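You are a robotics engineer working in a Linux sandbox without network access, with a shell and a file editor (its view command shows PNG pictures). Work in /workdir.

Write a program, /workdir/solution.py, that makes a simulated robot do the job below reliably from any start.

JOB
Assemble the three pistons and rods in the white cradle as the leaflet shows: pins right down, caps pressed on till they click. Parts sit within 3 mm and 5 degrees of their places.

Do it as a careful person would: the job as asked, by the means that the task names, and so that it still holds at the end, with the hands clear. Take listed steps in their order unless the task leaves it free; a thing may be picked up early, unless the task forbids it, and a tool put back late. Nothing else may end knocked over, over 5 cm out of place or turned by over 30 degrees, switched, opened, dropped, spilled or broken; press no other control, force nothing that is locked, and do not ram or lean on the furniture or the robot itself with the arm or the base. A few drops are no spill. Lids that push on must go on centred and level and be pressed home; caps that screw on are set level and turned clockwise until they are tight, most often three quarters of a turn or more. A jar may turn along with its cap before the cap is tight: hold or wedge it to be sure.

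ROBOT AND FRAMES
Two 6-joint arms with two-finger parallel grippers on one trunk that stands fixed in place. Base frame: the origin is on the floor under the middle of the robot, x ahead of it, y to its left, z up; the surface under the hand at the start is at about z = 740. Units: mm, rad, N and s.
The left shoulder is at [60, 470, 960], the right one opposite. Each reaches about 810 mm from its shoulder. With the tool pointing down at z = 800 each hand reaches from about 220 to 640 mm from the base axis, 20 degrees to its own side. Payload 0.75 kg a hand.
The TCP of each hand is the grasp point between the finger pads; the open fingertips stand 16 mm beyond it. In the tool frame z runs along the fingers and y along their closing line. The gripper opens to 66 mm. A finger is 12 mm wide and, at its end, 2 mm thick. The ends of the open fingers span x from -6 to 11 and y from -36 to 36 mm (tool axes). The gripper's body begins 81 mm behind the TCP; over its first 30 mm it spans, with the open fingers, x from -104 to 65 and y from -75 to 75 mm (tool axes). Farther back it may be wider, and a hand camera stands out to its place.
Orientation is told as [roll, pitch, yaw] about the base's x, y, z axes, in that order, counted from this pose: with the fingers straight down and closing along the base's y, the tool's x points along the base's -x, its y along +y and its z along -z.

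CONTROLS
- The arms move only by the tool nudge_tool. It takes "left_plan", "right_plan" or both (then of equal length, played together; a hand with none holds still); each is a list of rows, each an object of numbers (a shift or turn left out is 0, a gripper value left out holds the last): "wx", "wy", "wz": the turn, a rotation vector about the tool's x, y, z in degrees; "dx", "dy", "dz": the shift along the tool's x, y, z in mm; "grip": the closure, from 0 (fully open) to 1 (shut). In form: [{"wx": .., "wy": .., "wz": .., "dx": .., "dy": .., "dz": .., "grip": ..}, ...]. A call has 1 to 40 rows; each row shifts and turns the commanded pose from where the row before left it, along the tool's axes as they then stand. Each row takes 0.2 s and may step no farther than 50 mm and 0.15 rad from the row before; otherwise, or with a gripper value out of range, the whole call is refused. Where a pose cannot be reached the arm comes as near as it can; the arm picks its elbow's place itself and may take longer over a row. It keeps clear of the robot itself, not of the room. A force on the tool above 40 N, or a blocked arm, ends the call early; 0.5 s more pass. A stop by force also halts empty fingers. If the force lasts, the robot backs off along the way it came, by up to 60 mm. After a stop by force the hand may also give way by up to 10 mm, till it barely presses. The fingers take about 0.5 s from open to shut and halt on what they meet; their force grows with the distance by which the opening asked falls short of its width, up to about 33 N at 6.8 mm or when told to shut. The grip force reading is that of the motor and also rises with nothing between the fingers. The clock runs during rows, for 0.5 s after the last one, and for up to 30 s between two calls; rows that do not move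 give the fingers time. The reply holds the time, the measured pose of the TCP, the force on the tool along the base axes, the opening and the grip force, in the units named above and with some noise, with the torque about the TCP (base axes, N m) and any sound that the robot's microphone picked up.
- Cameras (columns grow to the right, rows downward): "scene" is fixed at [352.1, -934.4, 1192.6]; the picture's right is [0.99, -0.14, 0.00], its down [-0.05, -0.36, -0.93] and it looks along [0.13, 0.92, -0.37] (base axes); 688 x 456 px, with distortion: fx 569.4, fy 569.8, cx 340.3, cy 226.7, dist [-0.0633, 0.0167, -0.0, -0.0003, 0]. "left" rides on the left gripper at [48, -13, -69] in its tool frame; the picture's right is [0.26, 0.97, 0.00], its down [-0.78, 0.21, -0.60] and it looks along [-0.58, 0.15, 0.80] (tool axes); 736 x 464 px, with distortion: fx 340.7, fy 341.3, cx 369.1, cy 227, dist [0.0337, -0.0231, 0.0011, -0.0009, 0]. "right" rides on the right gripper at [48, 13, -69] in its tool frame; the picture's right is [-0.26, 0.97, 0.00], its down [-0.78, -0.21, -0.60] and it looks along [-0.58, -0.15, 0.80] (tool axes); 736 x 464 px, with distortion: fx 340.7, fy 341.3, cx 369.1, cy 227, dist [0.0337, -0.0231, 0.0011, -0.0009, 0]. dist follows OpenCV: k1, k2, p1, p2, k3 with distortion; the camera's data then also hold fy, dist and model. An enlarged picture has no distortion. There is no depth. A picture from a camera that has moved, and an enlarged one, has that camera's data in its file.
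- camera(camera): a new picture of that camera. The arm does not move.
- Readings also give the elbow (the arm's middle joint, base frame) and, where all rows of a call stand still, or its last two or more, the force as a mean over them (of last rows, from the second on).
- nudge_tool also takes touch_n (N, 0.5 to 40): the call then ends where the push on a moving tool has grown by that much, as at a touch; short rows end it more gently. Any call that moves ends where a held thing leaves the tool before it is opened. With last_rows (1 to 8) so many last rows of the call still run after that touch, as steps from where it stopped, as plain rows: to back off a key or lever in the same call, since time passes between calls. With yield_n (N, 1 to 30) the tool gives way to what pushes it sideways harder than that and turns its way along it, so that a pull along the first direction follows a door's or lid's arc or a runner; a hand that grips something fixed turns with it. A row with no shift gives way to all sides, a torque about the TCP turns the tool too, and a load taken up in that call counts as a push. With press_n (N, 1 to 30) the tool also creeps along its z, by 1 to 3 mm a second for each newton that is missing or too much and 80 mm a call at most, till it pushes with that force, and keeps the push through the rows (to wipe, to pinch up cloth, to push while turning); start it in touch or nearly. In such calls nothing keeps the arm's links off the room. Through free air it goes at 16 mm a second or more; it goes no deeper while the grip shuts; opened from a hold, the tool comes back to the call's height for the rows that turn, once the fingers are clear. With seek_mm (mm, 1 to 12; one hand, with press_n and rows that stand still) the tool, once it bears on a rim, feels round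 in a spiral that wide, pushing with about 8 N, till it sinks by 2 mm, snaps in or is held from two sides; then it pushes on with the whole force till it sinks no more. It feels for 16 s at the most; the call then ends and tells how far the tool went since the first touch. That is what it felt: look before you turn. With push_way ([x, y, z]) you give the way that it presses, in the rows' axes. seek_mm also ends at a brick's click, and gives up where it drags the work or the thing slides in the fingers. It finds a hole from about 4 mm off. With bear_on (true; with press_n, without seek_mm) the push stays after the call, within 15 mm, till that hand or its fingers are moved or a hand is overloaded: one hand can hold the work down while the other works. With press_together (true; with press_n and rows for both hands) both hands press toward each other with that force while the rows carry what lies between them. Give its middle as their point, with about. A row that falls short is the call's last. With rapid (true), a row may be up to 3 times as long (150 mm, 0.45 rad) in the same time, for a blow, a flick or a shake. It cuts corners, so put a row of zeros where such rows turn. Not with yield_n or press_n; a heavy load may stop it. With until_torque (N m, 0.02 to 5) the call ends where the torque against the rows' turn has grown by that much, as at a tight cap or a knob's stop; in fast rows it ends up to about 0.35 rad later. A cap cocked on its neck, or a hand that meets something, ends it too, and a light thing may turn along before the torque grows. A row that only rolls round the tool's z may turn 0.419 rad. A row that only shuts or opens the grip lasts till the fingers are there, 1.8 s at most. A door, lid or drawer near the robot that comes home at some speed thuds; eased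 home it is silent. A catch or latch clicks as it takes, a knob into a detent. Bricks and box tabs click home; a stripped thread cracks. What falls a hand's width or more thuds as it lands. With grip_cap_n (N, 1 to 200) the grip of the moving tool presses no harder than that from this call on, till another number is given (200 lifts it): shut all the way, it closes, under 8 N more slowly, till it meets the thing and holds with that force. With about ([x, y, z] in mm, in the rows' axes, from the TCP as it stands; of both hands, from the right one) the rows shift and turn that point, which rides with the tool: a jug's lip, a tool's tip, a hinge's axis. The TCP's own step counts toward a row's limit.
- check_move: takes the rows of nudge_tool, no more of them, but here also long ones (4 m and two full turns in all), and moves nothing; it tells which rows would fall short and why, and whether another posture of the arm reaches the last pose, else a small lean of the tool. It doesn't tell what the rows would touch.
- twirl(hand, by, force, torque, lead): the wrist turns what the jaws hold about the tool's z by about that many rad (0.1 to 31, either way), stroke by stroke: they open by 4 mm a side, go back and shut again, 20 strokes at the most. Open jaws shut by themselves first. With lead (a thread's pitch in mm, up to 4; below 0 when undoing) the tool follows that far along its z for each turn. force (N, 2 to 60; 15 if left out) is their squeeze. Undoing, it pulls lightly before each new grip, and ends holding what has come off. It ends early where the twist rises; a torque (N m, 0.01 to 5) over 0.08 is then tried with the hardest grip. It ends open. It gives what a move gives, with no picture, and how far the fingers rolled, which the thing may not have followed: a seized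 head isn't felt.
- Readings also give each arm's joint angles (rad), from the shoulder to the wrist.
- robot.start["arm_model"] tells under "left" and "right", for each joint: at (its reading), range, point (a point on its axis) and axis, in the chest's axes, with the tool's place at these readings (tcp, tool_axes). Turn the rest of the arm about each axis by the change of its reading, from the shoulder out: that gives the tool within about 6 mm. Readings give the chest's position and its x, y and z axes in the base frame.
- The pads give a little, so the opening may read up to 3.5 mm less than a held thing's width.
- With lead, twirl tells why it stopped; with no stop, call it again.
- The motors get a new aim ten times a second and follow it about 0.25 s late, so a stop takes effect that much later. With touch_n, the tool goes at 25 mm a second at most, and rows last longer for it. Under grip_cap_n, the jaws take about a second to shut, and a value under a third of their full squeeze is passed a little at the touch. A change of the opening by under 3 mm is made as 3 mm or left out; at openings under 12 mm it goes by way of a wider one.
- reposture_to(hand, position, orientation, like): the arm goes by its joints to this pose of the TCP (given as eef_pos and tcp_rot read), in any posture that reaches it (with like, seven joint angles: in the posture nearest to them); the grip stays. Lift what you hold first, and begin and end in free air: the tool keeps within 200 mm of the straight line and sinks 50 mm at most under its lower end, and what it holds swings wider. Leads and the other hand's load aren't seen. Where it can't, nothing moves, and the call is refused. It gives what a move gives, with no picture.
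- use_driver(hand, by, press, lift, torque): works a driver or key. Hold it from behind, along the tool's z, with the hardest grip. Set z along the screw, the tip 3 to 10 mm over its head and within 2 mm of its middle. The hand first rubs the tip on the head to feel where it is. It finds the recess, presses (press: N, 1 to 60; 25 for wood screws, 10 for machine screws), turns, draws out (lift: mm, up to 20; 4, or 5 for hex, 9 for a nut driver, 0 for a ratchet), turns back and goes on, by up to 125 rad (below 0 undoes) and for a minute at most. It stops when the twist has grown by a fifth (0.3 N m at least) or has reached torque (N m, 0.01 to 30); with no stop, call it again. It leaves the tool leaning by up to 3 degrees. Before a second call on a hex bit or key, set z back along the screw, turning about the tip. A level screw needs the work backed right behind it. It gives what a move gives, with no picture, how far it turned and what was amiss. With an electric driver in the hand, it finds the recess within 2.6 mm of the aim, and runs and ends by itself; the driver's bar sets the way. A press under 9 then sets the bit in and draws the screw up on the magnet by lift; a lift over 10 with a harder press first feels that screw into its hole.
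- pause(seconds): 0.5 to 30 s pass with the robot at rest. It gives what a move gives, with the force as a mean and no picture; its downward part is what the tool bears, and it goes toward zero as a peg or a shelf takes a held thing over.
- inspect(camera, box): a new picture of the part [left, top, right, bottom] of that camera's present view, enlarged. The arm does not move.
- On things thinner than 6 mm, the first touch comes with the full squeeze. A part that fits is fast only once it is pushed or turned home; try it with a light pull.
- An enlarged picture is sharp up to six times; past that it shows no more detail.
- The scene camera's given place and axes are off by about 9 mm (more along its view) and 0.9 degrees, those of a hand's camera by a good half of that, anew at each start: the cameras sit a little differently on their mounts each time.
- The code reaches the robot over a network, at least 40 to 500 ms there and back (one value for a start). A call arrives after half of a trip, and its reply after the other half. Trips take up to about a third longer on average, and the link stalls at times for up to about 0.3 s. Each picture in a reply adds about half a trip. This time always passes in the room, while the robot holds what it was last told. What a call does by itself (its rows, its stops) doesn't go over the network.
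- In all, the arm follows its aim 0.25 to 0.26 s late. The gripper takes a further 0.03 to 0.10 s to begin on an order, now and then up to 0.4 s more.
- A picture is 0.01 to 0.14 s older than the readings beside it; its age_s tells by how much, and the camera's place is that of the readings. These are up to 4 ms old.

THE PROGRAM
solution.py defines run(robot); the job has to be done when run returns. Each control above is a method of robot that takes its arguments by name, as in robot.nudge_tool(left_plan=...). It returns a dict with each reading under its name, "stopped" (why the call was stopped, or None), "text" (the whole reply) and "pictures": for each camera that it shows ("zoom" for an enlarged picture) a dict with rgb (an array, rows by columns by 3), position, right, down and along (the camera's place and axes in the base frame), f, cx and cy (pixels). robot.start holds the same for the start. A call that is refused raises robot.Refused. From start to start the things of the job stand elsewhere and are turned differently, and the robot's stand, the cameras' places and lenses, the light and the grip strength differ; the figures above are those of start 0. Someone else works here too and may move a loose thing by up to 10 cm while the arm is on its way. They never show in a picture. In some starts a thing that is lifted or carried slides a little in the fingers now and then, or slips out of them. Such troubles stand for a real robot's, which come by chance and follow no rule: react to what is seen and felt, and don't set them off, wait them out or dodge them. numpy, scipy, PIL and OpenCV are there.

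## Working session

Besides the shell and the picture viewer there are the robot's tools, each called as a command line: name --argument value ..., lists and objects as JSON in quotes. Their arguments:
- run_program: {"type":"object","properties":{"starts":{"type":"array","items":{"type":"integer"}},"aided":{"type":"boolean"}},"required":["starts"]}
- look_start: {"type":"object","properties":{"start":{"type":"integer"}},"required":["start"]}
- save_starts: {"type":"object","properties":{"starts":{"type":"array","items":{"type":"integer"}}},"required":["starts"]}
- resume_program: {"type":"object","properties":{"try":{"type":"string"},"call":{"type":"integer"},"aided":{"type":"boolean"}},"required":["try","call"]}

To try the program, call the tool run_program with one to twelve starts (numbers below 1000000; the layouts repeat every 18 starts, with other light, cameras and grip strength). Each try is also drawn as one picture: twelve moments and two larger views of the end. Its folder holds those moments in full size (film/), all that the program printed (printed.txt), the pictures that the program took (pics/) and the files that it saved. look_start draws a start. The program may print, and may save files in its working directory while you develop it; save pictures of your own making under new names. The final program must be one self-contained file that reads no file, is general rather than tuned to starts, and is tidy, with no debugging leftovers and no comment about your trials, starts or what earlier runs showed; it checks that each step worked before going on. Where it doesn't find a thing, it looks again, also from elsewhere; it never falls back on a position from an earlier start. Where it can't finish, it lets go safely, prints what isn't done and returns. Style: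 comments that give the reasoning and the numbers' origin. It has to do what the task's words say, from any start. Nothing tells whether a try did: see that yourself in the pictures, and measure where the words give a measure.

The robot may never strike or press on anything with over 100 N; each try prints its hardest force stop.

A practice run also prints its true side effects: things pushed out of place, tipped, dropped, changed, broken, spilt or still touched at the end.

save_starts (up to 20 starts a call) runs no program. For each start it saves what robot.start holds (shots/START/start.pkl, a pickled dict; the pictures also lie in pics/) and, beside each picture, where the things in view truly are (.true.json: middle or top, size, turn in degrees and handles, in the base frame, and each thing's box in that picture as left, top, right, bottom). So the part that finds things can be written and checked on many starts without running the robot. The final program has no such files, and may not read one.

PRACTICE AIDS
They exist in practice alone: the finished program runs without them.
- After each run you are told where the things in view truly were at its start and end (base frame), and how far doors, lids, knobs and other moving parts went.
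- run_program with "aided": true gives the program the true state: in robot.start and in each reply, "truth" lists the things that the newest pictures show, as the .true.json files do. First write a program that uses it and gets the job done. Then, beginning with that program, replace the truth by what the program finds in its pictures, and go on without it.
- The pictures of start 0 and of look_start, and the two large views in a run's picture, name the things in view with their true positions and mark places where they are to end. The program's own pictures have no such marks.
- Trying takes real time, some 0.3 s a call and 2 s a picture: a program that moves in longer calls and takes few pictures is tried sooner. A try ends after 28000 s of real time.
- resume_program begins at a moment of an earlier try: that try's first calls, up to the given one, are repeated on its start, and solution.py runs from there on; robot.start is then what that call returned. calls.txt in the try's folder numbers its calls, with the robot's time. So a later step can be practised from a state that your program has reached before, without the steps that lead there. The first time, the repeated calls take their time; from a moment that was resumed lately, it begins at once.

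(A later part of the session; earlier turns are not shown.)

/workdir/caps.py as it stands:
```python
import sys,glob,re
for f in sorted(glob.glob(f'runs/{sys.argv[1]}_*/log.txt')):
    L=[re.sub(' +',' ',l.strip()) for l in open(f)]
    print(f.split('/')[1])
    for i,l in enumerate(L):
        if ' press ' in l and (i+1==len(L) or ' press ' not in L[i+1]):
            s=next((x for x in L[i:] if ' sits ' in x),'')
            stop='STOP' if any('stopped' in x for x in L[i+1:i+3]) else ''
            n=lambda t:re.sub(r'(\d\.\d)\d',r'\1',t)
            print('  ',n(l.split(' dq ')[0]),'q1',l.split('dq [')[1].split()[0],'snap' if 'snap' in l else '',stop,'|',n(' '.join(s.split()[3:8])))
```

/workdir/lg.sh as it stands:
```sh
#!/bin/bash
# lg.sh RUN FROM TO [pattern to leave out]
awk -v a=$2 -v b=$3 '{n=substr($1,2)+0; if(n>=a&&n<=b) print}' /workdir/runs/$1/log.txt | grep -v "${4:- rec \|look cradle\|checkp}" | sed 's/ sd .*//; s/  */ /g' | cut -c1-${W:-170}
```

```bash
cd /workdir && cat sol/b_shapes.py; sed -n 1,147p sol/a_geometry.py | grep -n "^def \|^[A-Z_]* *=" ; ls runs | tail -12
```

```text
# ------------------------------------------------------------------------------------------------ shapes
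# A solid is (corners, outward triangles, material of each triangle).

WOOD, WHITE, GREEN, IRON, COPPER, SHINY, BLACK, BROWN, FINGER = range(9)


def fan(P):
    """Triangles that fill a plane polygon, found by cutting off its ears."""
    P = P - P.mean(0)
    normal = np.cross(P, np.roll(P, -1, 0)).sum(0)

    def turn(a, b, c):
        return np.cross(b - a, c - a) @ normal

    left, done = list(range(len(P))), []
    while len(left) > 3:
        for k in range(len(left)):
            ear = [left[k - 1], left[k], left[(k + 1) % len(left)]]
            a, b, c = P[ear]
            Q = P[[i for i in left if i not in ear]]
            if turn(a, b, c) > 1e-9 and not ((turn(a, b, Q) > 0) & (turn(b, c, Q) > 0) & (turn(c, a, Q) > 0)).any():
                break
        done.append(ear)
        del left[k]
    return done + [left]


def loft(rings, stuff, hollow=False):
    """The skin through rings of points: with two lids or, if hollow, closing on itself. stuff may go by band."""
    rings = np.array(rings, float)
    m, n = rings.shape[:2]
    bands = np.broadcast_to(stuff, m if hollow else m - 1)
    F = []
    for j, i in itertools.product(range(len(bands)), range(n)):
        a, b, c, d = j * n + i, j * n + (i + 1) % n, (j + 1) % m * n + (i + 1) % n, (j + 1) % m * n + i
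        F += [[a, b, c], [a, c, d]]
    if not hollow:
        F += [t[::-1] for t in fan(rings[0])] + [[i + (m - 1) * n for i in t] for t in fan(rings[-1])]
    V, F = rings.reshape(-1, 3), np.array(F)
    skin = np.repeat(bands, 2 * n)
    return V, (F if np.linalg.det(V[F]).sum() > 0 else F[:, ::-1]), np.r_[skin, [bands[0]] * (len(F) - len(skin))]


def laid(outline, axis, value):
    return np.insert(np.array(outline, float), axis, value, axis=1)


def prism(outline, axis, lo, hi, stuff):
    return loft([laid(outline, axis, lo), laid(outline, axis, hi)], stuff)


def box(x0, x1, y0, y1, z0, z1, stuff):
    return prism([(x0, y0), (x1, y0), (x1, y1), (x0, y1)], 2, z0, z1, stuff)


def arc(radius, first=0.0, last=360.0, n=32, centre=(0, 0)):
    a = np.radians(np.linspace(first, last, n, endpoint=abs(last - first) < 360))
    return radius * np.c_[np.cos(a), np.sin(a)] + centre


def lathe(profile, axis, stuff, centre=(0, 0), n=32, hollow=False):
    return loft([laid(arc(r, n=n, centre=centre), axis, h) for r, h in profile], stuff, hollow)


def moved(solids, by=(0, 0, 0), flip=(1, 1, 1)):
    return [(V * flip + by, F if np.prod(flip) > 0 else F[:, ::-1], stuff) for V, F, stuff in solids]


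def paired(solids, axis=1):
    """The solids and their mirror images."""
    return solids + moved(solids, flip=1 - 2 * np.eye(3)[axis])


class Model:
    """A shape with what the pictures and the clearance checks need: triangles, edges, boxes and skin points."""

    def __init__(self, solids):
        self.tris = np.concatenate([V[F] for V, F, _ in solids])
        self.stuff = np.concatenate([stuff for _, _, stuff in solids]).astype(int)
        self.boxes = np.array([(V.min(0), V.max(0)) for V, _, _ in solids])
        normal = np.cross(self.tris[:, 1] - self.tris[:, 0], self.tris[:, 2] - self.tris[:, 0])
        self.normal = normal / (np.linalg.norm(normal, axis=1, keepdims=True) + 1e-12)
        ends, faces, first = [], [], 0
        for V, F, _ in solids:
            owner = {(f[k - 1], f[k]): first + i for i, f in enumerate(F) for k in range(3)}
            ends += [V[[a, b]] for a, b in owner if a < b]
            faces += [(i, owner[b, a]) for (a, b), i in owner.items() if a < b]
            first += len(F)
        ends, faces = np.array(ends), np.array(faces)
        bend = (self.normal[faces[:, 0]] * self.normal[faces[:, 1]]).sum(1)
        painted = self.stuff[faces[:, 0]] != self.stuff[faces[:, 1]]
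        # Edges are cut into pieces of at most 5 mm, so that a piece is either seen or not.
        kept = np.flatnonzero((bend < 0.9995) | painted)
        count = np.ceil(np.linalg.norm(ends[kept, 1] - ends[kept, 0], axis=1) / 5 + 1e-9).astype(int)
        edge = np.repeat(kept, count)
        self.piece = (ends[edge, 1] - ends[edge, 0]) / np.repeat(count, count)[:, None]
        self.start = ends[edge, 0] + self.piece * np.concatenate([np.arange(c) for c in count])[:, None]
        self.flanks = self.normal[faces[edge]]
        self.sharp = ((bend < 0.85) | painted)[edge]
        skin = np.r_[self.tris.reshape(-1, 3), self.start, self.tris.mean(1)]
        self.skin = skin[np.unique(np.round(skin / 3), axis=0, return_index=True)[1]]
        self.middle = (self.boxes[:, 0].min(0) + self.boxes[:, 1].max(0)) / 2
        self.radius = np.linalg.norm(self.skin - self.middle, axis=1).max()


class Body:
    """A model at a pose in the base frame."""

    def __init__(self, model, at):
        self.model, self.pose = model, at

    @property
    def middle(self):
        return apply(self.pose, self.model.middle)

    def distance(self, points, most=1000.0):
        """From the nearest of these points to the model's boxes, up to most; below zero inside one."""
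        P, (lo, hi) = apply(inv(self.pose), points), self.model.boxes.transpose(1, 0, 2)
        P = P[((P > lo.min(0) - most) & (P < hi.max(0) + most)).all(1), None]
        out = np.maximum(lo - P, P - hi)
        return (np.linalg.norm(np.maximum(out, 0), axis=2) + np.minimum(out.max(2), 0)).min(initial=most)


11:DOWN = np.diag([-1.0, 1.0, -1.0])       # the tool's axes at roll = pitch = yaw = 0
12:TABLE = 740.0
15:def unit(v):
19:def rotv(v):
23:def logr(R):
27:def rx(a):
31:def ry(a):
35:def rz(a):
39:def pose(R=None, p=(0, 0, 0)):
47:def shift(x=0.0, y=0.0, z=0.0):
51:def inv(T):
55:def apply(T, P):
59:def twist(x):
63:def gap(A, B):
69:def distance(A, B):
74:def adjoint(T):
80:def heading(T):
84:def lean(azimuth, tilt):
89:def spread(mm, rad):
94:def lying(T, across, up, tilt, yaw):
105:SIDE = {"left": 1, "right": -1}
106:FLANGE = np.array([[0.0, 0, 1], [0, 1, 0], [-1, 0, 0]])
109:def shoulder(side):
113:def chain(side, q):
125:def forward(side, q):
129:def jacobian(side, q, point):
135:def backward(side, T):
037_start30
038_start30
039_start20
039_start22
039_start25
039_start28
039_start30
039_start31
039_start33
039_start36
039_start42
039_start44
```

```bash
cd /workdir && grep -n "TROUBLE\|plan \|sits \|checkpoint" runs/039_start36/log.txt | sed 's/  */ /g' | cut -d: -f2- | cut -c1-150 | head -80
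```

```text
[92] checkpoint survey
[92] sits piston 0 [-21.02 209.63 -0.38 0.28 0.16 -0.01]
[92] plan piston 0 0.52 left x 15 z 3 lean 44 roll 7 spun [-11.4 -0. 47.9] [0. 0. 0.]
[101] TROUBLE the piston sits too badly in the fingers
[111] sits piston 0 [-159.16 -2.44 10.48 1.48 -14.46 -0.9 ]
[111] plan piston 0 0.71 left x 27 z 0 lean 41 roll 15 spun [-11.4 0. 47.9] [0. 0. 0.]
[136] sits piston 0 [-10.9 -1.14 9.82 0.68 1.23 -0.21]
[136] checkpoint push
[158] sits piston 0 [-0.16 -0.66 0.13 0.21 0.11 0.19]
[158] checkpoint piston0
[158] sits piston 1 [-18.96 210.07 0.38 -0.32 -0.31 -0.26]
[158] plan piston 1 0.97 left x 41 z -2 lean 28 roll 0 spun [ 0.6 90. 37.7] [0. 0. 0.]
[187] sits piston 1 [ 0.11 0.3 -0.05 -0.65 -0.02 -0. ]
[187] checkpoint piston1
[187] sits piston -1 [-21.43 479.98 0.44 0.35 0.08 0.42]
[187] plan piston -1 0.58 left x 45 z -7 lean 16 roll 0 [-157.2 -0. 47.3] [ 0. -14.7 0. ]
[211] sits piston -1 [-155.96 88.88 10.33 -1. -14.52 0.22]
[211] plan piston -1 0.89 right x 17 z 0 lean 40 roll 0 spun [ 0.6 -90. 37.7] [0. 0. 0.]
[240] sits piston -1 [-0.5 -0.53 0.04 0.16 -0.1 -0.36]
[240] checkpoint piston-1
[240] sits rod 1 [ 38.24 -293.73 -31.53 -0.12 0.03 -0.14]
[240] plan rod 1 0.65 right x 42 z 2 lean150 roll 0 [-137.2 -0. 36.4] [0. 0. 0.]
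[269] sits rod 1 [-51.02 -88.57 2.52 -0.05 -1.4 0.49]
[269] plan rod 1 0.99 left x 42 z 2 lean155 roll 0 [-82.6 90.3 36.4] [0. 0. 0.]
[316] sits rod 1 [-0.57 -0.39 2.05 0.09 -0.97 -0.53]
[316] plan rod 1 1.03 left x 41 z 2 lean170 roll 0 [-82.5 90.2 36.4] [0. 0. 0.]
[369] sits rod 1 [-11.64 -0.96 2.24 -0.24 -1.15 -0.38]
[369] plan rod 1 1.03 left x 41 z 2 lean170 roll 0 [-82.6 90.3 36.4] [0. 0. 0.]
[403] sits rod 1 [-0.31 -1.46 1.59 0.19 -0.66 -0.18]
[403] checkpoint rod1
[403] sits rod -1 [ 82.29 -215.28 -31.28 0.28 0.01 -13.3 ]
[403] plan rod -1 0.99 right x 42 z 2 lean155 roll 0 [-83.2 -90.7 36.4] [0. 0. 0.]
[447] sits rod -1 [-2.03 0.28 1.56 0.39 -0.92 -0. ]
[447] plan rod -1 0.99 right x 42 z 2 lean155 roll 0 [-82.3 -90.7 36.4] [0. 0. 0.]
[495] sits rod -1 [-11.38 0.57 3.26 0.28 -1.67 0.42]
[495] plan rod -1 0.99 right x 42 z 2 lean155 roll 0 [-83.2 -90.5 36.4] [0. 0. 0.]
[556] sits rod -1 [-3.49 -0.3 2.71 0.22 -1.56 -0.15]
[556] plan rod -1 0.99 right x 42 z 2 lean155 roll 0 [-83.4 -90.8 36.4] [0. 0. 0.]
[612] sits rod -1 [-6.55 0.83 2.57 0.07 -1.37 0.44]
[612] plan rod -1 0.99 right x 42 z 2 lean155 roll 0 [-83.3 -90.9 36.4] [0. 0. 0.]
[667] sits rod -1 [-4.24 0.6 1.22 -0.05 -0.67 0.27]
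[667] plan rod -1 0.99 right x 42 z 2 lean155 roll 0 [-83.2 -91. 36.4] [0. 0. 0.]
[733] sits rod -1 [-3.08 0.06 2.79 0.38 -1.47 -1.03]
[733] plan rod -1 0.99 right x 42 z 2 lean155 roll 0 [-82.7 -91.1 36.4] [0. 0. 0.]
[781] sits rod -1 [-3.37 0.91 2.18 0.21 -1.29 -0.36]
[781] plan rod -1 0.99 right x 42 z 2 lean155 roll 0 [-83.3 -90.9 36.4] [0. 0. 0.]
[835] sits rod -1 [-8.72 0.35 3.13 0.13 -1.65 -0.26]
[835] plan rod -1 0.99 right x 42 z 2 lean155 roll 0 [-82.1 -90.2 36.4] [0. 0. 0.]
[888] sits rod -1 [-5.38 0.29 3. 0.09 -1.63 -0.72]
[888] plan rod -1 0.99 right x 42 z 2 lean155 roll 0 [-83.4 -90.6 36.4] [0. 0. 0.]
[942] sits rod -1 [-7.91 1.45 2.95 0.33 -1.61 -0.25]
[942] plan rod -1 0.99 right x 42 z 2 lean155 roll 0 [-82.6 -91. 36.4] [0. 0. 0.]
[998] sits rod -1 [-8.43 0.98 2.45 0.25 -1.26 -0.58]
[998] plan rod -1 0.99 right x 42 z 2 lean155 roll 0 [-83.1 -91. 36.4] [0. 0. 0.]
```

```bash
cd /workdir && W=190 ./lg.sh 039_start36 403 500 " rec \|look cradle\|checkp"
```

```text
[403] look rod share 0.61 shown 1663 [513.7 109.6 777.9] [-179.9 -0.5 6.4] moved [-1.41 -0.13 -0.37 0.19 0.66 -0.07]
[403] look piston share 0.36 shown 91 [596.6 120.4 778.5] [-0.8 0.2 6.6] moved [-0.19 0.03 -0.01 0. 0. -0.02]
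[403] look rod share 0.36 shown 1533 [515.2 110.6 795.9] [179.6 9.6 6.2] moved [ 0.16 -0.9 -18.43 -0.29 -9.45 0.18]
[403] look piston share 0.88 shown 60 [596.8 120.4 778.5] [-0.8 0.2 6.6] moved [ 0.01 0.04 -0. 0. 0. -0.01]
[403] look rod share 0.55 shown 1487 [512.2 109.1 777.8] [176.1 -2.2 6.7] moved [-2.94 0.22 -0.29 -3.81 2.37 -0.24]
[403] look piston share 0.92 shown 59 [596.8 120.5 778.5] [-0.8 0.2 6.6] moved [ 0. 0.05 -0. -0. 0. -0.01]
[403] look rod share 0.53 shown 1437 [513. 109.2 785.4] [172.9 6.8 6.2] moved [-2.2 0.23 -7.84 -6.93 -6.65 -0.27]
[403] look piston share 0.90 shown 59 [596.8 120.5 778.5] [-0.8 0.2 6.6] moved [ 0.01 0.05 -0. 0. 0. -0.01]
[403] look rod share 0.53 shown 1634 [512.7 109.4 784.6] [169.2 8.1 5.3] moved [ -2.42 0.03 -7.09 -10.61 -8.02 0.34]
[403] look piston share 0.89 shown 59 [596.8 120.5 778.5] [-0.8 0.2 6.6] moved [ 0.01 0.05 -0. -0. 0. -0. ]
[403] look rod share 0.57 shown 1295 [512.8 106.9 769.1] [170.3 -10.4 8.3] moved [-2.6 2.41 8.41 -9.36 10.7 -0.96]
[403] look piston share 0.88 shown 59 [596.8 120.5 778.5] [-0.8 0.2 6.6] moved [-0. 0.05 -0. 0. 0. -0.01]
[403] look rod share 0.45 shown 1526 [514.5 112.2 797.4] [168.4 21. 2.4] moved [ -0.38 -2.58 -19.88 -10.65 -21.16 1.78]
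[403] look piston share 0.92 shown 59 [596.8 120.4 778.5] [-0.8 0.2 6.6] moved [ 0. 0.04 -0. -0. 0. -0.01]
[403] look rod share 0.59 shown 1672 [512.9 109.3 776.9] [179.8 -3.2 6.9] moved [-2.27 0.09 0.56 -0.05 3.41 -0.56]
[403] look piston share 0.92 shown 59 [596.8 120.5 778.5] [-0.8 0.2 6.6] moved [ 0.01 0.05 -0. -0. 0. -0. ]
[403] sits rod 1 [-0.31 -1.46 1.59 0.19 -0.66 -0.18]
[403] sits rod -1 [ 82.29 -215.28 -31.28 0.28 0.01 -13.3 ]
[403] plan rod -1 0.99 right x 42 z 2 lean155 roll 0 [-83.2 -90.7 36.4] [0. 0. 0.]
[408] look rod share 0.70 shown 537 [ 641.5 -250.2 745.8] [-179.8 0.3 -7.1] moved [ 2.07 0.59 0.65 0.02 -0.04 0.36]
[410] creep [ 1.82 -1.02 -2.16] 0 [ 2.86 -1.47 -2.91] -2 [-0.55 -1.03 0.17] [ -6. -13. -10. -1. -5. 0.]
[411] creep [ 1.33 -2.08 -2.06] 0 [ 1.43 1.61 -1.8 ] 0 [ 0.67 0.28 -0.78] [ -4. -6. -22. 1. -0. -2.]
[412] creep [ 1.37 0. -1.26] 0 [-0.54 0.86 -0.27] -2 [-0.08 0.36 -0.52] [ -4. -10. -15. -2. -3. 3.]
[412] at grasp [-0.54 0.86 -0.27] [ 0.82 0.79 -0.02 -0.03 -0.45 -0.17]
[413] shut 19.1 [ 1.07 0.28 0.45 0.17 -0.55 -0.07]
[415] look rod share 0.68 shown 407 [ 641.3 -251. 779.9] [179.9 0.4 -6.8] moved [ 0.3 -0.07 -0.32 -0.28 1.19 -0.1 ]
[415] hold [32.5 0.2 -9.6] [ 0.3 23.8 0.2]
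[417] look rod share 0.74 shown 402 [491.8 -72.2 803.6] [-178.2 -1.3 6.5] moved [ 0.01 0.52 -0.24 1.76 1.42 0.42]
[417] hold [32.5 -0. -9.3] [-1.6 22.3 -0.9]
[419] creep [ 1.01 -0.73 -2.73] 0 [ 4.64 0.75 -7.87] -8 [ 0.75 -0.64 0.25] [ -8. -7. -31. -1. 0. 1.]
[420] creep [ 1.7 -1.32 -2.31] 0 [ 1.03 0.64 -5.92] -2 [-0.15 0.53 -0.11] [ -5. -10. -25. -5. -2. 1.]
[421] creep [ 0. 0. -3.32] 0 [ 0.43 0.26 -3.81] -2 [-0.84 0.69 -1.33] [ -4. -11. -18. -7. -7. 3.]
[422] creep [ 0. 0. -3.21] 0 [-0.56 -0.94 -2.51] -4 [-2.39 0.56 -3.23] [ -5. -11. -13. -6. -8. 4.]
[423] creep [-0. -0. -1.76] 0 [-1.12 -1.38 -2.19] -5 [-3.1 0.65 -4.68] [ -4. -8. -14. -7. -3. 6.]
[424] creep [-0. -0. -1.54] 0 [-1.56 -1.67 -1.8 ] -6 [-3.62 0.76 -5.81] [ -4. -7. -13. -6. -4. 6.]
[424] lowered [ 1.74 -1.25 -1.45 0.39 0.48 -0.32]
[425] creep [ 2.16 -2.07 -0. ] 0 [27.46 0.82 -1.52] -3 [-2.45 -0.34 -5.3 ] [ -7. -4. -20. -2. -2. -2.]
[426] creep [ 2.19 -2.08 0. ] 0 [22.92 0.35 -1.68] -2 [-3.79 0.47 -5.47] [ -6. -9. -11. -1. -5. -1.]
[427] creep [ 1.93 -2.3 -0. ] 0 [20.58 -0.19 -1.44] -3 [-3.89 -0.55 -5.22] [ -7. -9. -10. -0. -6. -3.]
[428] creep [ 1.61 -2.64 -0. ] 0 [17.38 -0.7 -1.36] -5 [-4.9 -1.3 -5.14] [ -8. -12. -5. -3. -6. -0.]
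[429] creep [ 1.32 -2.94 -0. ] 0 [15.8 -1.04 -1.17] -7 [-4.96 -3.36 -4.95] [-10. -12. -5. -6. -7. 1.]
[430] creep [ 1.11 -3.15 -0. ] -5 [13.13 -1.05 -1.46] -8 [-5.75 -4.66 -5.24] [-11. -10. -8. -6. -2. 5.]
[431] creep [ 1.14 -3.08 -0. ] -6 [11.15 -0.38 -1.09] -2 [-5.57 -5.87 -4.87] [-13. -12. -5. -5. -6. 3.]
[432] creep [ 1.65 -2.57 -0. ] 0 [ 7.76 0.94 -0.91] 2 [-5.43 -5.13 -4.69] [-12. -14. -0. -6. -11. 2.]
[433] creep [ 2.63 -1.54 -0. ] 0 [ 4.91 0.94 -1.03] 2 [-4.86 -4.71 -4.81] [-11. -10. -8. -5. -6. -0.]
[434] creep [ 2.67 -1.47 -0. ] 0 [ 2.23 0.43 -0.73] 1 [-4.48 -4.7 -4.51] [-11. -9. -9. -6. -7. 2.]
[435] creep [ 1.31 -0.91 -0. ] 0 [ 1.22 0.61 -1. ] 3 [-3.77 -4.77 -4.78] [-12. -6. -15. -3. -6. -3.]
[437] look rod share 0.72 shown 812 [520.9 -70.4 777.5] [-179.3 -1.4 7.5] moved [-0.27 0.37 0.54 0.26 1.33 -1.02]
[437] look piston share 0.70 shown 8 [615.9 -58.6 778.2] [0.1 0.1 6.3] moved [-0.12 0.08 -0. -0. 0. 0.02]
[437] hold [33.1 -0.2 -9. ] [-2. 21. -0.1]
[437] rod0 [-12.48 0.93 3.32 0.8 -1.61 0.83]
[438] creep [ 2.19 -1.93 -0. ] -10 [ 9.42 0.26 -2.8 ] -12 [-3.82 -4.87 -4.61] [-10. -2. -24. -4. 2. 4.]
[439] creep [ 2.03 -1.93 -0. ] -8 [ 6.11 -0.04 -3.01] -6 [-4.4 -4.74 -4.82] [-10. -0. -27. -4. 7. 5.]
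[440] creep [ 1.75 -1.9 -0. ] 0 [ 4.05 0.22 -2.86] 1 [-3.98 -5.04 -4.67] [-11. -3. -22. -3. 0. -2.]
[441] creep [ 1.91 -1.6 -0. ] 0 [ 2.23 0.05 -2.49] 3 [-3.52 -5.52 -4.3 ] [-12. -3. -21. -3. -3. -5.]
[442] creep [ 1.15 -1.05 -0. ] 0 [ 0.48 0.01 -2.66] 3 [-3.67 -5.4 -4.47] [-12. -4. -19. -3. -4. -4.]
[442] rod [-0.69 0.04 3.06 0.89 -1.53 -0.18]
[447] look rod share 0.78 shown 1742 [532.1 -68.5 777.1] [-179.6 -0.7 6.5] moved [-0.37 0.19 0.12 0.4 0.92 -0.19]
[447] look piston share 0.78 shown 253 [616.9 -59. 778.3] [0.2 0.1 6.2] moved [ 0.88 0. 0.05 -0. -0.04 0.04]
[447] sits rod -1 [-2.03 0.28 1.56 0.39 -0.92 -0. ]
[447] plan rod -1 0.99 right x 42 z 2 lean155 roll 0 [-82.3 -90.7 36.4] [0. 0. 0.]
[450] look rod share 0.77 shown 1085 [532.1 -68.4 776.5] [-179.4 -0.6 6.8] moved [-0.07 -0.07 0.73 0.08 -0.1 -0.22]
[452] creep [ 1.81 -1.04 -2.16] 0 [ 2.72 0.82 -3.67] -1 [-0.09 0.23 -0.54] [ -5. -6. -31. 3. 11. -5.]
[453] creep [ 1.57 -0.72 -2.51] 0 [ 2.12 0.34 -1.76] -1 [ 0.71 -0.43 -1.14] [ -6. -1. -39. 5. 13. -8.]
[454] creep [ 1.24 -0.85 -1.23] 0 [ 0.47 0.2 -0.94] -2 [ 0.65 -0.25 -1.55] [ -5. 0. -40. 4. 14. -6.]
[454] at grasp [ 0.47 0.2 -0.94] [-0.01 0.17 -1.06 0.13 -0.1 -0.06]
[455] shut 19.1 [ 0.37 -0.31 -0.88 0.15 -0.22 -0.06]
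[457] creep [ 2.07 -2.17 -0. ] 0 [10.21 -0.16 -2.18] -6 [ 1.43 -1.29 -1.97] [ -5. -38. -19. -1. 1. -6.]
[458] creep [ 2.15 -2.04 -2.04] 0 [ 8.11 -0.8 -5.98] -4 [ 1.63 -2.32 -7.81] [ -7. -26. -24. -1. -4. -8.]
[459] creep [ 1.59 -2.47 -0. ] 0 [ 3.82 -1.63 -10.24] -5 [ -0.43 -2.42 -12.07] [ -6. -23. -18. -2. -6. -5.]
[460] creep [ 0.84 -3.07 -0. ] 0 [ 2.01 -1.32 -10.29] -8 [ -0.69 -4.01 -12.12] [ -8. -21. -20. -4. -3. -4.]
[461] creep [ 0. -1.64 -0. ] 0 [ 1.35 -0.39 -10.27] -10 [ -0.52 -4.52 -12.1 ] [ -9. -21. -20. -2. -4. -4.]
[463] look rod share 0.74 shown 790 [522. -69.9 787.9] [-177.6 1.5 7. ] moved [ 0.12 -0.4 -1. 1.48 -1.89 0.13]
[463] look piston share 0.36 shown 66 [616. -58.9 778.4] [0.3 0.2 6.2] moved [ 0.1 -0.06 0. -0. -0. -0.01]
[463] hold [ 31.2 0.1 -11.6] [-1.6 26.9 -0.7]
[463] rod0 [-11.48 0.88 8.19 2.27 1.24 0.44]
[464] creep [ 1.85 -1.63 -0. ] -5 [ 9.14 1.19 -7.68] -4 [ 0.3 -4.15 -11.94] [ -7. -17. -27. -5. -2. -1.]
[465] creep [ 1.94 -0.61 -0. ] 0 [ 6.9 -0.05 -7.53] -4 [ -0.24 -4.12 -11.79] [ -7. -19. -23. -6. -4. 0.]
[466] creep [ 0.67 -1.03 -0. ] 0 [ 6.71 -0.16 -7.52] -4 [ 0.22 -5.09 -11.78] [ -9. -17. -27. -4. -2. -3.]
[467] creep [ 0.56 -1.06 -0. ] 0 [ 4.67 -0.4 -7.58] -5 [ -0.87 -4.94 -11.84] [ -8. -21. -20. -7. -4. 1.]
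[467] rod [-4.83 0.95 7.96 2.43 1.38 0.3 ]
[469] creep [ 2.12 -2.06 -0. ] 0 [ 9.9 0.07 -1.58] -8 [ 2.28 -2.37 0.12] [ -4. -42. -14. -1. -1. -3.]
[470] creep [ 2.06 -2.16 -0. ] -6 [ 6.73 -1.13 -9.73] -2 [ 1.26 -3.14 -8.03] [ -5. -30. -10. -7. -12. 3.]
[471] creep [ 0. -1.94 -0. ] 0 [ 6.55 -1.05 -9.86] 0 [ 1.19 -4.89 -8.16] [ -8. -31. -7. -7. -15. -1.]
[472] creep [ 0. -1.85 -0. ] 0 [ 6.44 -1.09 -9.96] 0 [ 1.09 -6.7 -8.26] [-10. -29. -10. -7. -12. -5.]
[473] creep [ 0. -1.87 -0. ] 0 [ 4.31 -0.03 -10.26] 1 [ 0.32 -6.31 -8.56] [-10. -30. -8. -5. -10. -8.]
[475] look rod share 0.74 shown 785 [517. -69.8 788.2] [-179.1 1.7 7. ] moved [-0.78 -0.05 -1.02 0.02 -1.98 -0.4 ]
[475] look piston share 0.59 shown 47 [615.4 -58.7 778.3] [0.2 0.2 6.3] moved [-0.26 0.11 -0.01 -0. 0.01 0.03]
[475] hold [ 31. 0. -11.5] [-1.6 28.8 -0.5]
[475] rod0 [-15.79 1.16 8.02 0.79 1.49 0.36]
[476] creep [ 1.98 -1.82 -0. ] 0 [15.23 1.4 -7.99] -10 [ 2.61 -7.32 -8.87] [-10. -21. -22. -10. -10. -2.]
[477] creep [ 2.39 -1.1 -0. ] -7 [12.05 1.11 -8.97] -8 [ 2.52 -6.4 -9.85] [ -7. -16. -29. -10. -4. 4.]
[478] creep [ 1.53 -0.54 -0. ] -5 [10.26 0.75 -9.25] -4 [ 2.53 -5.94 -10.13] [ -5. -14. -33. -13. -0. 7.]
[479] creep [ 1. -0.44 -0. ] 0 [ 9.27 0.51 -9.44] -1 [ 2.65 -5.86 -10.32] [ -5. -13. -33. -12. -1. 4.]
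[479] rod [-9.5 0.54 9.81 0.91 1.76 0.09]
[481] creep [ 2.12 -2.06 -0. ] 0 [12.84 0.63 -1.86] -6 [ 2.77 -2.33 0.33] [ -6. -38. -17. -7. -7. -2.]
[482] creep [ 2.35 -1.93 -0. ] 0 [ 7.83 -1.46 -10.22] -5 [ 0.11 -2.15 -8.02] [ -5. -29. -9. -10. -13. 1.]
[483] creep [-0. -2.2 -0. ] 0 [ 6.77 -0.09 -10. ] -5 [ 0.34 -2.63 -7.8 ] [ -6. -28. -10. -9. -13. -0.]
[485] look rod share 0.76 shown 771 [515.7 -70.5 788.8] [-179.5 2. 6.6] moved [ 0.03 0.14 -1.19 -0.04 -1.93 0.17]
[485] look piston share 0.61 shown 50 [616.1 -59.3 778.5] [0.2 0.1 6.2] moved [-0.25 -0.09 -0.02 -0.01 0.01 0.02]
[485] hold [ 30.9 -0. -11.6] [-1.5 30.8 -0.6]
[485] rod0 [-17.79 0.65 8.02 0.51 1.76 0.14]
[486] creep [ 2.08 -1.8 -0. ] 0 [15.24 0.89 -9.54] -3 [ 0.48 -3.15 -9.64] [ -6. -23. -13. -12. -13. 2.]
[487] creep [ 1.09 -1.33 -0. ] 0 [14.45 1.02 -9.93] -1 [ 1.11 -3.83 -10.03] [ -8. -20. -17. -10. -14. -3.]
[488] creep [ 1.02 -1.01 -0. ] 0 [ 12.5 0.94 -10.04] -5 [ 0.69 -3.53 -10.14] [ -6. -19. -19. -11. -9. 1.]
[489] creep [ 0.79 -0.73 -0. ] 0 [ 11.42 1.07 -10.22] -3 [ 0.8 -3.41 -10.33] [ -6. -19. -19. -11. -11. -1.]
[490] creep [ 0.75 -0.41 -0. ] 0 [ 10.07 0.53 -10.38] -3 [ 0.22 -3.24 -10.49] [ -6. -21. -14. -12. -13. 1.]
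[490] rod [-10.31 0.62 10.74 0.81 1.81 0.16]
[495] look rod share 0.80 shown 1713 [522. -70. 777.5] [-179.7 -1.4 7. ] moved [-0.79 0.23 -0.19 0.27 1.67 -0.24]
[495] look piston share 0.82 shown 224 [615.9 -58.8 778.3] [0.2 0.2 6. ] moved [ 0.03 0.22 0.02 0.02 0.02 -0.15]
[495] sits rod -1 [-11.38 0.57 3.26 0.28 -1.67 0.42]
[495] plan rod -1 0.99 right x 42 z 2 lean155 roll 0 [-83.2 -90.5 36.4] [0. 0. 0.]
[498] look rod share 0.52 shown 1143 [522.6 -69.7 777.1] [-179.4 -1.4 7.2] moved [ 0.49 -0. 0.78 0.26 -0.05 -0.19]
[498] look rod share 0.55 shown 1131 [522.3 -70.4 779.7] [-179.4 1. 7.8] moved [ 0.2 0.66 -1.82 0.28 -2.49 -0.78]
[498] look rod share 0.54 shown 949 [522.4 -69.9 776.6] [-173.4 -2.7 7.6] moved [ 0.22 0.13 1.28 6.25 1.21 -0.66]
[498] look rod share 0.47 shown 981 [521.8 -69.7 786.4] [-170. 5.4 7.6] moved [-0.04 -0.15 -8.51 9.63 -6.85 -0.02]
[498] look rod share 0.52 shown 1135 [522.3 -70.6 778.8] [171.7 -0.2 7.4] moved [ 0.17 0.87 -0.91 -8.62 -1.26 -0.49]
[498] look rod share 0.46 shown 1113 [521.6 -70.7 781.1] [175.8 8.5 7.5] moved [-0.53 0.85 -3.22 -4.58 -9.98 -0.82]
[498] look rod share 0.42 shown 1107 [523.1 -69.5 777. ] [-161.9 -3.4 6.8] moved [ 1. -0.16 0.92 17.71 1.93 -0.11]
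[500] creep [ 2.02 -1.02 -1.97] 0 [ 4.8 0.55 -4.25] 1 [-0.08 -0.98 -0.45] [ -6. -7. -21. -2. 4. -6.]
```

```bash
cd /workdir && for s in 20 22 25 28 30 31 33 36 42 44; do echo "== $s"; grep -h "sits rod\|\] rod \[" runs/039_start$s/log.txt | sed 's/  */ /g' | awk '{l=$0; gsub(/[\[\]]/," ",l); split(l,a," "); if(a[2]=="rod") last=$0; else if (a[5]>-20 && a[5]<20 && a[6]>-20 && a[6]<20) print last, " -> ", $0}' | head -5; done
```

```text
== 20
[320] rod [ 0.2 0.62 1.2 0.42 -0.36 -0.14]  ->  [326] sits rod 1 [ 0.63 -0.93 1.49 0.17 -0.64 -0.24]
[361] rod [-0.38 0.6 1.19 0.44 -0.5 0.36]  ->  [366] sits rod -1 [-0.33 0.18 0.3 -0.21 -0.17 0.32]
[400] rod [-0.08 0.3 1.13 -0.42 -0.53 -0.37]  ->  [406] sits rod 0 [ 1.49 0.24 0.48 -0.1 -0.23 -0.42]
== 22
[282] rod [ 0.47 -1.11 1.97 -0.75 -0.78 -0.32]  ->  [287] sits rod 1 [ 0.86 -0.68 1.45 0.09 -0.72 -0.2 ]
[321] rod [-0.61 -0.07 1.17 -0.97 -0.58 -0.44]  ->  [327] sits rod -1 [-0.2 -0.53 0.24 -0.3 -0.25 -0.79]
[391] rod [-0.11 0.03 2.59 0.49 -0.73 0.06]  ->  [397] sits rod 0 [ 0.36 -0.31 1.82 -0.04 -1.07 -0.29]
== 25
[286] rod [-0.28 0.65 0.83 0.4 -0.31 0.21]  ->  [291] sits rod 1 [-0.1 -0.02 1.17 0.23 -0.54 -0.27]
[324] rod [-0.42 0.53 1.04 -0.05 -0.55 0.18]  ->  [329] sits rod -1 [-0.32 -0.2 0.89 -0.25 -0.51 0. ]
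[367] rod [-0.72 0.48 1.28 0.69 -0.28 0.37]  ->  [373] sits rod 0 [ 0.4 -1.72 1.19 -0.26 -0.71 -0.51]
[415] rod [ 0.12 -0.03 5.65 0.77 1.46 0.25]  ->  [421] sits rod 0 [-1.38 -2.23 1.84 0.11 -0.97 -0.16]
[445] rod [-0.67 0.35 6.34 1.21 0.24 0.26]  ->  [450] sits rod 0 [-1.61 -0.95 0.51 0.34 -0.45 -0.04]
== 28
[304] rod [-0.19 -0.08 4.2 -0.58 -1.14 -0.19]  ->  [309] sits rod 1 [-1.52 -0.54 0.75 -0.25 -0.48 -0.6 ]
[345] rod [-0.41 0.47 1.75 0.15 -0.62 0.07]  ->  [350] sits rod -1 [-0.13 -0. 1.42 -0.4 -0.73 0.06]
[391] rod [-0.94 0.23 0.96 0.55 -0.22 0.34]  ->  [396] sits rod 0 [ 0.07 2.23 1.83 0.1 -0.92 1.32]
[391] rod [-0.94 0.23 0.96 0.55 -0.22 0.34]  ->  [403] sits rod 0 [ 0.67 2.27 1.14 0.2 -0.64 1.28]
[437] rod [-0.49 0.71 3.52 0.51 1.3 0.16]  ->  [442] sits rod 0 [-0.6 -0.97 1.16 -0.14 -0.64 -0.59]
== 30
[369] rod [ 0.36 0.74 5.68 -1.12 -0.02 -0.13]  ->  [375] sits rod 1 [ 0.68 1.16 2.65 0.23 -1.13 -0.6 ]
[429] rod [-7.83 -0.63 9.1 -0.89 0.71 -0.09]  ->  [435] sits rod 1 [-8.03 -1.42 2.85 0.23 -1.42 0.05]
[477] rod [-0.12 0.07 6.73 -0.71 0.08 -0.17]  ->  [482] sits rod 1 [-0.89 -1.19 0.18 0.12 -0.09 -0.37]
== 31
[310] rod [-0.84 -0.19 0.57 0.69 -0.45 -0.09]  ->  [315] sits rod 1 [-0.71 -0.04 0.82 0.56 -0.45 0.09]
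[354] rod [-0.63 0.45 1.26 0.55 -0.26 -0.04]  ->  [359] sits rod -1 [-0.71 0.55 1.11 -0.22 -0.56 -0.03]
[425] rod [-0.71 0.09 2.29 3. -0.79 -0.27]  ->  [430] sits rod 0 [-0.72 0.32 0.93 0.51 -0.62 -0.16]
== 33
[292] rod [-0.71 -0.47 0.96 0.14 -0.5 -0.15]  ->  [297] sits rod 1 [ 0.25 0.02 1.12 0.13 -0.58 -0.05]
[332] rod [ 0.05 0.41 0.9 -0.27 -0.23 0.03]  ->  [337] sits rod -1 [ 0.1 0.23 0.54 -0.08 -0.26 0.04]
[395] rod [-0.92 0.01 3.45 0.52 -1.52 0.22]  ->  [400] sits rod 0 [ 0.59 1.04 2.6 -0.2 -1.46 0.18]
[427] rod [-0.52 -0.27 5.79 3.22 0.89 -0.22]  ->  [432] sits rod 0 [-0.13 0.33 0.46 0.38 -0.3 0.45]
== 36
[311] rod [-0.47 -0.72 3.58 -1.45 -1.83 -0.34]  ->  [316] sits rod 1 [-0.57 -0.39 2.05 0.09 -0.97 -0.53]
[364] rod [-10.74 -0.79 12.01 -0.97 -0.28 -0.24]  ->  [369] sits rod 1 [-11.64 -0.96 2.24 -0.24 -1.15 -0.38]
[397] rod [-1.13 -0.58 2.86 0.03 9.49 -0.16]  ->  [403] sits rod 1 [-0.31 -1.46 1.59 0.19 -0.66 -0.18]
[442] rod [-0.69 0.04 3.06 0.89 -1.53 -0.18]  ->  [447] sits rod -1 [-2.03 0.28 1.56 0.39 -0.92 -0. ]
[490] rod [-10.31 0.62 10.74 0.81 1.81 0.16]  ->  [495] sits rod -1 [-11.38 0.57 3.26 0.28 -1.67 0.42]
== 42
[297] rod [-0.13 0. 1.52 -1.12 -0.99 0.02]  ->  [302] sits rod 1 [ 0.18 -0.4 1.3 -0.28 -0.77 -0.19]
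[339] rod [-0.09 -0.14 0.96 0.69 -0.3 -0.19]  ->  [344] sits rod -1 [ 0.43 0.12 1.19 -0.12 -0.64 -0.12]
[441] rod [-0.88 -0.23 0.65 0.79 0.27 0.05]  ->  [446] sits rod 0 [ 0.31 -0.73 2.39 0.07 -1.2 -0.07]
[512] rod [-8.92 0.62 12.29 1.9 -0.65 0.37]  ->  [518] sits rod 0 [-9.85 0.93 0.92 0.18 -0.47 0.52]
[512] rod [-8.92 0.62 12.29 1.9 -0.65 0.37]  ->  [526] sits rod 0 [-11.11 1.04 0.87 0.04 -0.45 0.56]
== 44
[322] rod [-0.89 -0.37 1.48 0.33 -0.73 0.23]  ->  [328] sits rod 1 [ 0.74 -1.38 1.32 0.42 -0.67 -0.26]
[364] rod [ 0.76 0.59 1.87 0.58 -0.96 0.09]  ->  [369] sits rod -1 [ 0.24 0.31 0.32 0.01 -0.19 -0.03]
[439] rod [ 0.31 -0.38 0.19 2.65 0.16 -0.43]  ->  [444] sits rod 0 [-0.92 -0.4 1.67 0.2 -0.95 -0.36]
```

```bash
cd /workdir && for s in 20 22 25 28 31 33 42 44; do echo "== $s"; grep -h "sits pin" runs/039_start$s/log.txt | sed 's/  */ /g' | awk '{l=$0; gsub(/[\[\]]/," ",l); split(l,a," "); if (a[5]>-20 && a[5]<20 && a[6]>-20 && a[6]<20) printf "%s L%s z%s; ", a[1], a[4], a[7]}'; echo; done; python3 caps.py 039 | head -70
```

```text
== 20
451 L1 z0.16; 518 L-1 z0.28; 583 L0 z-0.8; 
== 22
434 L1 z0.07; 505 L-1 z-0.56; 592 L0 z-0.82; 
== 25
951 L1 z1.21; 968 L1 z2.09; 996 L1 z1.85; 1023 L1 z1.3; 1089 L-1 z-1.19; 1154 L0 z-0.7; 
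== 28
484 L1 z1.07; 549 L-1 z-0.39; 596 L0 z3.42; 601 L0 z11.49; 604 L0 z9.75; 607 L0 z6.12; 624 L0 z0.28; 
== 31
493 L1 z-0.84; 561 L-1 z7.8; 578 L-1 z-0.63; 645 L0 z-0.35; 
== 33
478 L1 z-0.19; 548 L-1 z0.41; 611 L0 z-0.62; 
== 42
613 L1 z2.86; 635 L1 z-1.19; 707 L-1 z-0.99; 747 L0 z-0.76; 
== 44
487 L1 z-0.15; 
039_start20
   [690] press 16 gone [ 1. 0.4 -0.1 ] F [-17.1, 1.7, 1.4] q1 -86.   | 1 [-1.8 -0.4 0.7 0.3
   [691] press 18 gone [ 1.6 0.7 -0.3] F [-19.8, 3.9, 2.2] q1 -95. snap  | 1 [-1.8 -0.4 0.7 0.3
   [788] press 14 gone [ 0.9 -0.8 0.1 ] F [-14.8, -2.8, 0.7] q1 -55.   | -1 [-1.7 0.1 0.7 0.3
   [789] press 16 gone [ 1.4 -1.9 0.3] F [-18.4, -3.7, 2.0] q1 -60. snap  | -1 [-1.7 0.1 0.7 0.3
   [888] press 24 gone [ 0.7 -2.1 0.2] F [-23.8, -2.1, 0.7] q1 -123.  STOP | 0 [-6.5 -0.1 0.3 0.1
039_start22
   [696] press 18 gone [0.7 1.5 0.3] F [-21.3, 4.5, 2.0] q1 -97.   | 1 [-2.7 -0.5 0.7 -0.0
   [697] press 20 gone [1.6 1.7 0.4] F [-22.1, 5.0, 2.4] q1 -107. snap  | 1 [-2.7 -0.5 0.7 -0.0
   [790] press 14 gone [ 1.3 -0.1 0.2] F [-13.3, -2.1, 0.0] q1 -55.   | -1 [-2. 0.5 1.8 0.9
   [791] press 16 gone [ 2.6 -0.1 1.3] F [-12.4, -0.8, -0.2] q1 -62. snap  | -1 [-2. 0.5 1.8 0.9
   [886] press 14 gone [ 0.6 -0.5 0.4] F [-13.2, 1.3, 0.4] q1 -70.   | 0 [-1.2 0.0 0.5 0.3
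   [887] press 16 gone [1.7 0.0 0.8] F [-10.9, 3.5, 1.0] q1 -79. snap  | 0 [-1.2 0.0 0.5 0.3
039_start25
   [963] press 6 gone [-0.8 1.0 -0.5] F [-2.0, 2.8, 6.6] q1 -0.   | 1 [ 0.9 -1.5 2.0
   [990] press 28 gone [-1.2 1.8 -0.3] F [-4.6, 3.3, 26.7] q1 1.   | 1 [ 1.4 -1.2 1.8
   [1017] press 28 gone [-1.0 2.0 -0.5] F [-4.4, 3.4, 25.5] q1 1.   | 1 [ 0.1 -0.5 1.3
   [1281] press 14 gone [ 0.5 -0.1 0.3] F [-11.2, -5.1, 1.2] q1 -73.   | 1 [-2.3 -1.1 0.7 -0.2
   [1282] press 16 gone [1.0 0.3 0.6] F [-12.6, -0.5, 0.6] q1 -83. snap  | 1 [-2.3 -1.1 0.7 -0.2
   [1415] press 22 gone [ 0.5 -1.4 0.9] F [-18.0, -0.1, -0.1] q1 -88.   | -1 [-0.2 0.2 0.8 0.5
   [1416] press 24 gone [ 0.7 -1.1 1.2] F [-17.1, 3.8, 0.1] q1 -96. snap  | -1 [-0.2 0.2 0.8 0.5
   [1487] press 18 gone [ 1.6 -2.1 -0.2 ] F [-18.4, -5.5, 2.1] q1 -92.   | 0 [-2.7 -1.1 1.8 -0.8
   [1488] press 20 gone [ 2.4 -2.4 0.0] F [-19.0, -3.2, 1.5] q1 -101. snap  | 0 [-2.7 -1.1 1.8 -0.8
039_start28
   [619] press 4 gone [-0.3 0.3 -2.1] F [7.5, -6.4, 3.4] q1 -1.   | 0 [ 0.0 0.1 0.2
   [721] press 18 gone [0.2 1.7 0.0] F [-17.3, 2.7, 1.6] q1 -91.   | 1 [-2.6 0.2 1.0 -0.0
   [722] press 20 gone [1.1 1.9 0.1] F [-15.9, -3.0, 1.0] q1 -99. snap  | 1 [-2.6 0.2 1.0 -0.0
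   [825] press 20 gone [ 0.0 -0.2 0.0] F [-20.3, -3.0, 3.3] q1 -84.   | -1 [-0.5 0.5 0.8 0.4
   [826] press 22 gone [ 0.8 -0.5 0.4] F [-21.1, -1.4, 2.5] q1 -90. snap  | -1 [-0.5 0.5 0.8 0.4
   [933] press 20 gone [0.8 0.8 0.6] F [-14.7, -13.0, 4.1] q1 -124.  STOP | 0 [-6.7 -0.2 0.1 0.7
   [967] press 20 gone [0.6 1.4 0.0] F [-22.4, 6.2, 2.4] q1 -125.  STOP | 0 [-5.2 -1.0 2.3 0.4
   [1000] press 20 gone [1.4 2.3 0.8] F [-24.8, 10.2, 3.0] q1 -125.  STOP | 0 [-3.4 -0.6 1.5 0.3
039_start30
039_start31
   [573] press 6 gone [-1.6 -1.9 -8.3] F [-11.9, -7.6, 4.4] q1 -0.   | -1 [-0.3 0.0 -0.6 0.
   [720] press 20 gone [ 1.3 0.9 -0.1] F [-18.2, -1.1, 0.4] q1 -102.   | 1 [-3.5 -0.7 1.7 -0.0
   [721] press 22 gone [ 1.9 2.0 -0.2] F [-23.1, 3.6, 3.0] q1 -111. snap  | 1 [-3.5 -0.7 1.7 -0.0
   [866] press 8 gone [0.4 0.4 0.1] F [-9.8, -0.2, 0.9] q1 -34.   | -1 [-3.6 1.1 2.9 1.1
   [867] press 10 gone [1.4 0.6 1.1] F [-9.7, 1.0, -0.2] q1 -42. snap  | -1 [-3.6 1.1 2.9 1.1
   [1005] press 20 gone [ 1.4 -0.1 0.3] F [-15.8, 2.6, 0.2] q1 -108.   | 0 [-3.6 0.6 1.3 0.2
   [1006] press 22 gone [ 2.2 -0.5 0.0] F [-17.2, 5.9, -0.2] q1 -118. snap  | 0 [-3.6 0.6 1.3 0.2
039_start33
   [705] press 16 gone [0.7 0.9 0.3] F [-15.6, 0.0, -0.1] q1 -83.   | 1 [-3.1 -0.9 1.4 -0.2
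   [706] press 18 gone [1.3 0.4 0.4 ] F [-15.1, -3.0, 0.8] q1 -94. snap  | 1 [-3.1 -0.9 1.4 -0.2
   [805] press 18 gone [ 0.8 -0.3 0.7] F [-17.3, -1.1, -0.5] q1 -73.   | -1 [-2.7 -0.1 1.4 -0.0
   [806] press 20 gone [ 1.4 -1.7 0.2 ] F [-19.1, -3.0, 0.8] q1 -80. snap  | -1 [-2.7 -0.1 1.4 -0.0
   [906] press 16 gone [ 0.4 -0.8 0.4] F [-13.1, 0.5, 0.5] q1 -82.   | 0 [-4.0 0.1 1.9 0.5
   [907] press 18 gone [ 1.3 -0.8 0.4] F [-14.6, 0.9, -1.0] q1 -91. snap  | 0 [-4.0 0.1 1.9 0.5
039_start36
039_start42
   [629] press 10 gone [-1.2 0.3 -0.5] F [-11.6, 7.6, 6.7] q1 0.   | 1 [ 0.2 -0.1 -1.1
   [852] press 14 gone [-0.0 0.8 0.2] F [-13.8, -1.2, 3.0] q1 -72.   | 1 [-2.2 -0.2 0.7 -0.1
   [853] press 16 gone [0.5 1.0 0.2] F [-16.9, 2.3, 2.7] q1 -82. snap  | 1 [-2.2 -0.2 0.7 -0.1
   [956] press 24 gone [ 0.7 -2.2 0.1] F [-22.4, -5.0, 1.5] q1 -96.   | -1 [-5.2 -0.5 2.0 0.1
   [957] press 26 gone [ 1.8 -2.3 0.8] F [-23.6, -2.2, 2.1] q1 -103. snap  | -1 [-5.2 -0.5 2.0 0.1
   [1133] press 16 gone [ 1.5 0.7 -0.0] F [-12.7, -4.6, 1.0] q1 -100.   | 0 [ 0.8 -0.4 1.0
   [1134] press 18 gone [ 2.0 1.1 -0.0] F [-19.7, 4.3, 1.2] q1 -114. snap  | 0 [ 0.8 -0.4 1.0
039_start44
```

```bash
cd /workdir && W=250 ./lg.sh 039_start20 860 935 " rec \|look cradle\|checkp\|creep" | grep -v "look rod" | head -70
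```

```text
[860] look cap share 0.75 shown 950 [517.2 -41.8 776.3] [0.2 0. 0.9] moved [ 0.34 0.01 0.58 0.43 -0.12 0.02]
[876] cap1 [ 1.67 -0.41 1.19]
[877] press 2 gone [-0.5 0.05 0.1 ] F [-3.2, 1.2, 0.4] dq [-11. -29. -4. -7. -5. 2.] 
[878] press 4 gone [-0.79 0.03 0.22] F [-6.6, 0.5, 1.1] dq [-22. -30. -3. -12. -7. 2.] 
[879] press 6 gone [-0.58 -0.16 0.24] F [-2.8, 6.0, -0.2] dq [-31. -30. -4. -14. -6. 1.] 
[880] press 8 gone [-0.46 -0.22 0.17] F [-4.7, 7.5, 1.0] dq [-42. -30. -7. -13. -5. -2.] 
[881] press 10 gone [-0.36 -0.3 0.16] F [-8.3, 4.4, 0.7] dq [-52. -29. -10. -16. -3. -3.] 
[882] press 12 gone [-0.26 -0.4 0.16] F [-10.3, 4.4, -0.9] dq [-62. -29. -11. -19. -2. -3.] 
[883] press 14 gone [-0.26 -0.4 0.16] F [-10.9, 3.8, -0.8] dq [-73. -29. -13. -23. -2. -4.] 
[884] press 16 gone [-0.07 -0.48 0.15] F [-12.9, 3.7, -0.2] dq [-83. -29. -15. -26. 0. -2.] 
[885] press 18 gone [ 0.13 -0.79 0.25] F [-16.6, -0.9, 0.8] dq [-93. -28. -16. -30. -0. 5.] 
[886] press 20 gone [ 0.23 -0.99 0.06] F [-19.4, -2.6, 0.9] dq [-103. -28. -18. -33. 0. 2.] 
[887] press 22 gone [ 0.34 -1.5 0.06] F [-22.8, -3.5, 0.5] dq [-113. -28. -21. -36. 0. 2.] 
[888] press 24 gone [ 0.76 -2.17 0.29] F [-23.8, -2.1, 0.7] dq [-123. -28. -20. -42. -4. 8.] 
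[889] TEXT ['heard: snap', 'stopped in row 1 (right hand): the arm was blocked (hand on something outside); the commanded pose is now the measured one']
[892] TROUBLE the right arm was stopped: stopped in row 1 (right hand): the arm was blocked (hand on something outside); the commanded pose is now the measured one
[892] sits cap 0 [-6.52 -0.13 0.39 0.15 -0.29 -0.42]
[896] look cap share 0.69 shown 919 [518.5 -41.8 779. ] [-0.4 0.7 0.6] moved [ 1.56 0.03 2.18 -0.67 0.79 -0.12]
[912] cap1 [ 1.71 -0.71 0.88]
[918] look cap share 0.73 shown 889 [521.7 -41.5 777.4] [ 0.2 -0. 1. ] moved [ 3.18 0.55 1.08 0.07 -0.13 0.29]
[918] sits cap 0 [-1.87 0.34 1.08 0.06 -0.13 -0.49]
[922] look cap share 0.79 shown 902 [522.9 -41.4 777.4] [ 0.5 -0.8 1.5] moved [ 1.01 -0.23 -0.15 0.25 -0.76 0.51]
```

```bash
cd /workdir && ls runs/039_start33 | grep "^o09" | head -40
```

```text
o0913_look_0.jpg
o0913_look_1.jpg
o0913_look_2.jpg
o0913_lookb_0.jpg
o0913_lookb_1.jpg
o0913_lookb_2.jpg
o0917_look_0.jpg
o0917_look_1.jpg
o0917_look_2.jpg
o0939_look_0.jpg
o0939_look_1.jpg
o0939_look_2.jpg
o0943_look_0.jpg
o0943_look_1.jpg
o0943_look_2.jpg
o0963_look_0.jpg
o0963_look_1.jpg
o0963_look_2.jpg
o0967_look_0.jpg
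o0967_look_1.jpg
o0967_look_2.jpg
o0987_look_0.jpg
o0987_look_1.jpg
o0987_look_2.jpg
o0991_look_0.jpg
o0991_look_1.jpg
o0991_look_2.jpg
```

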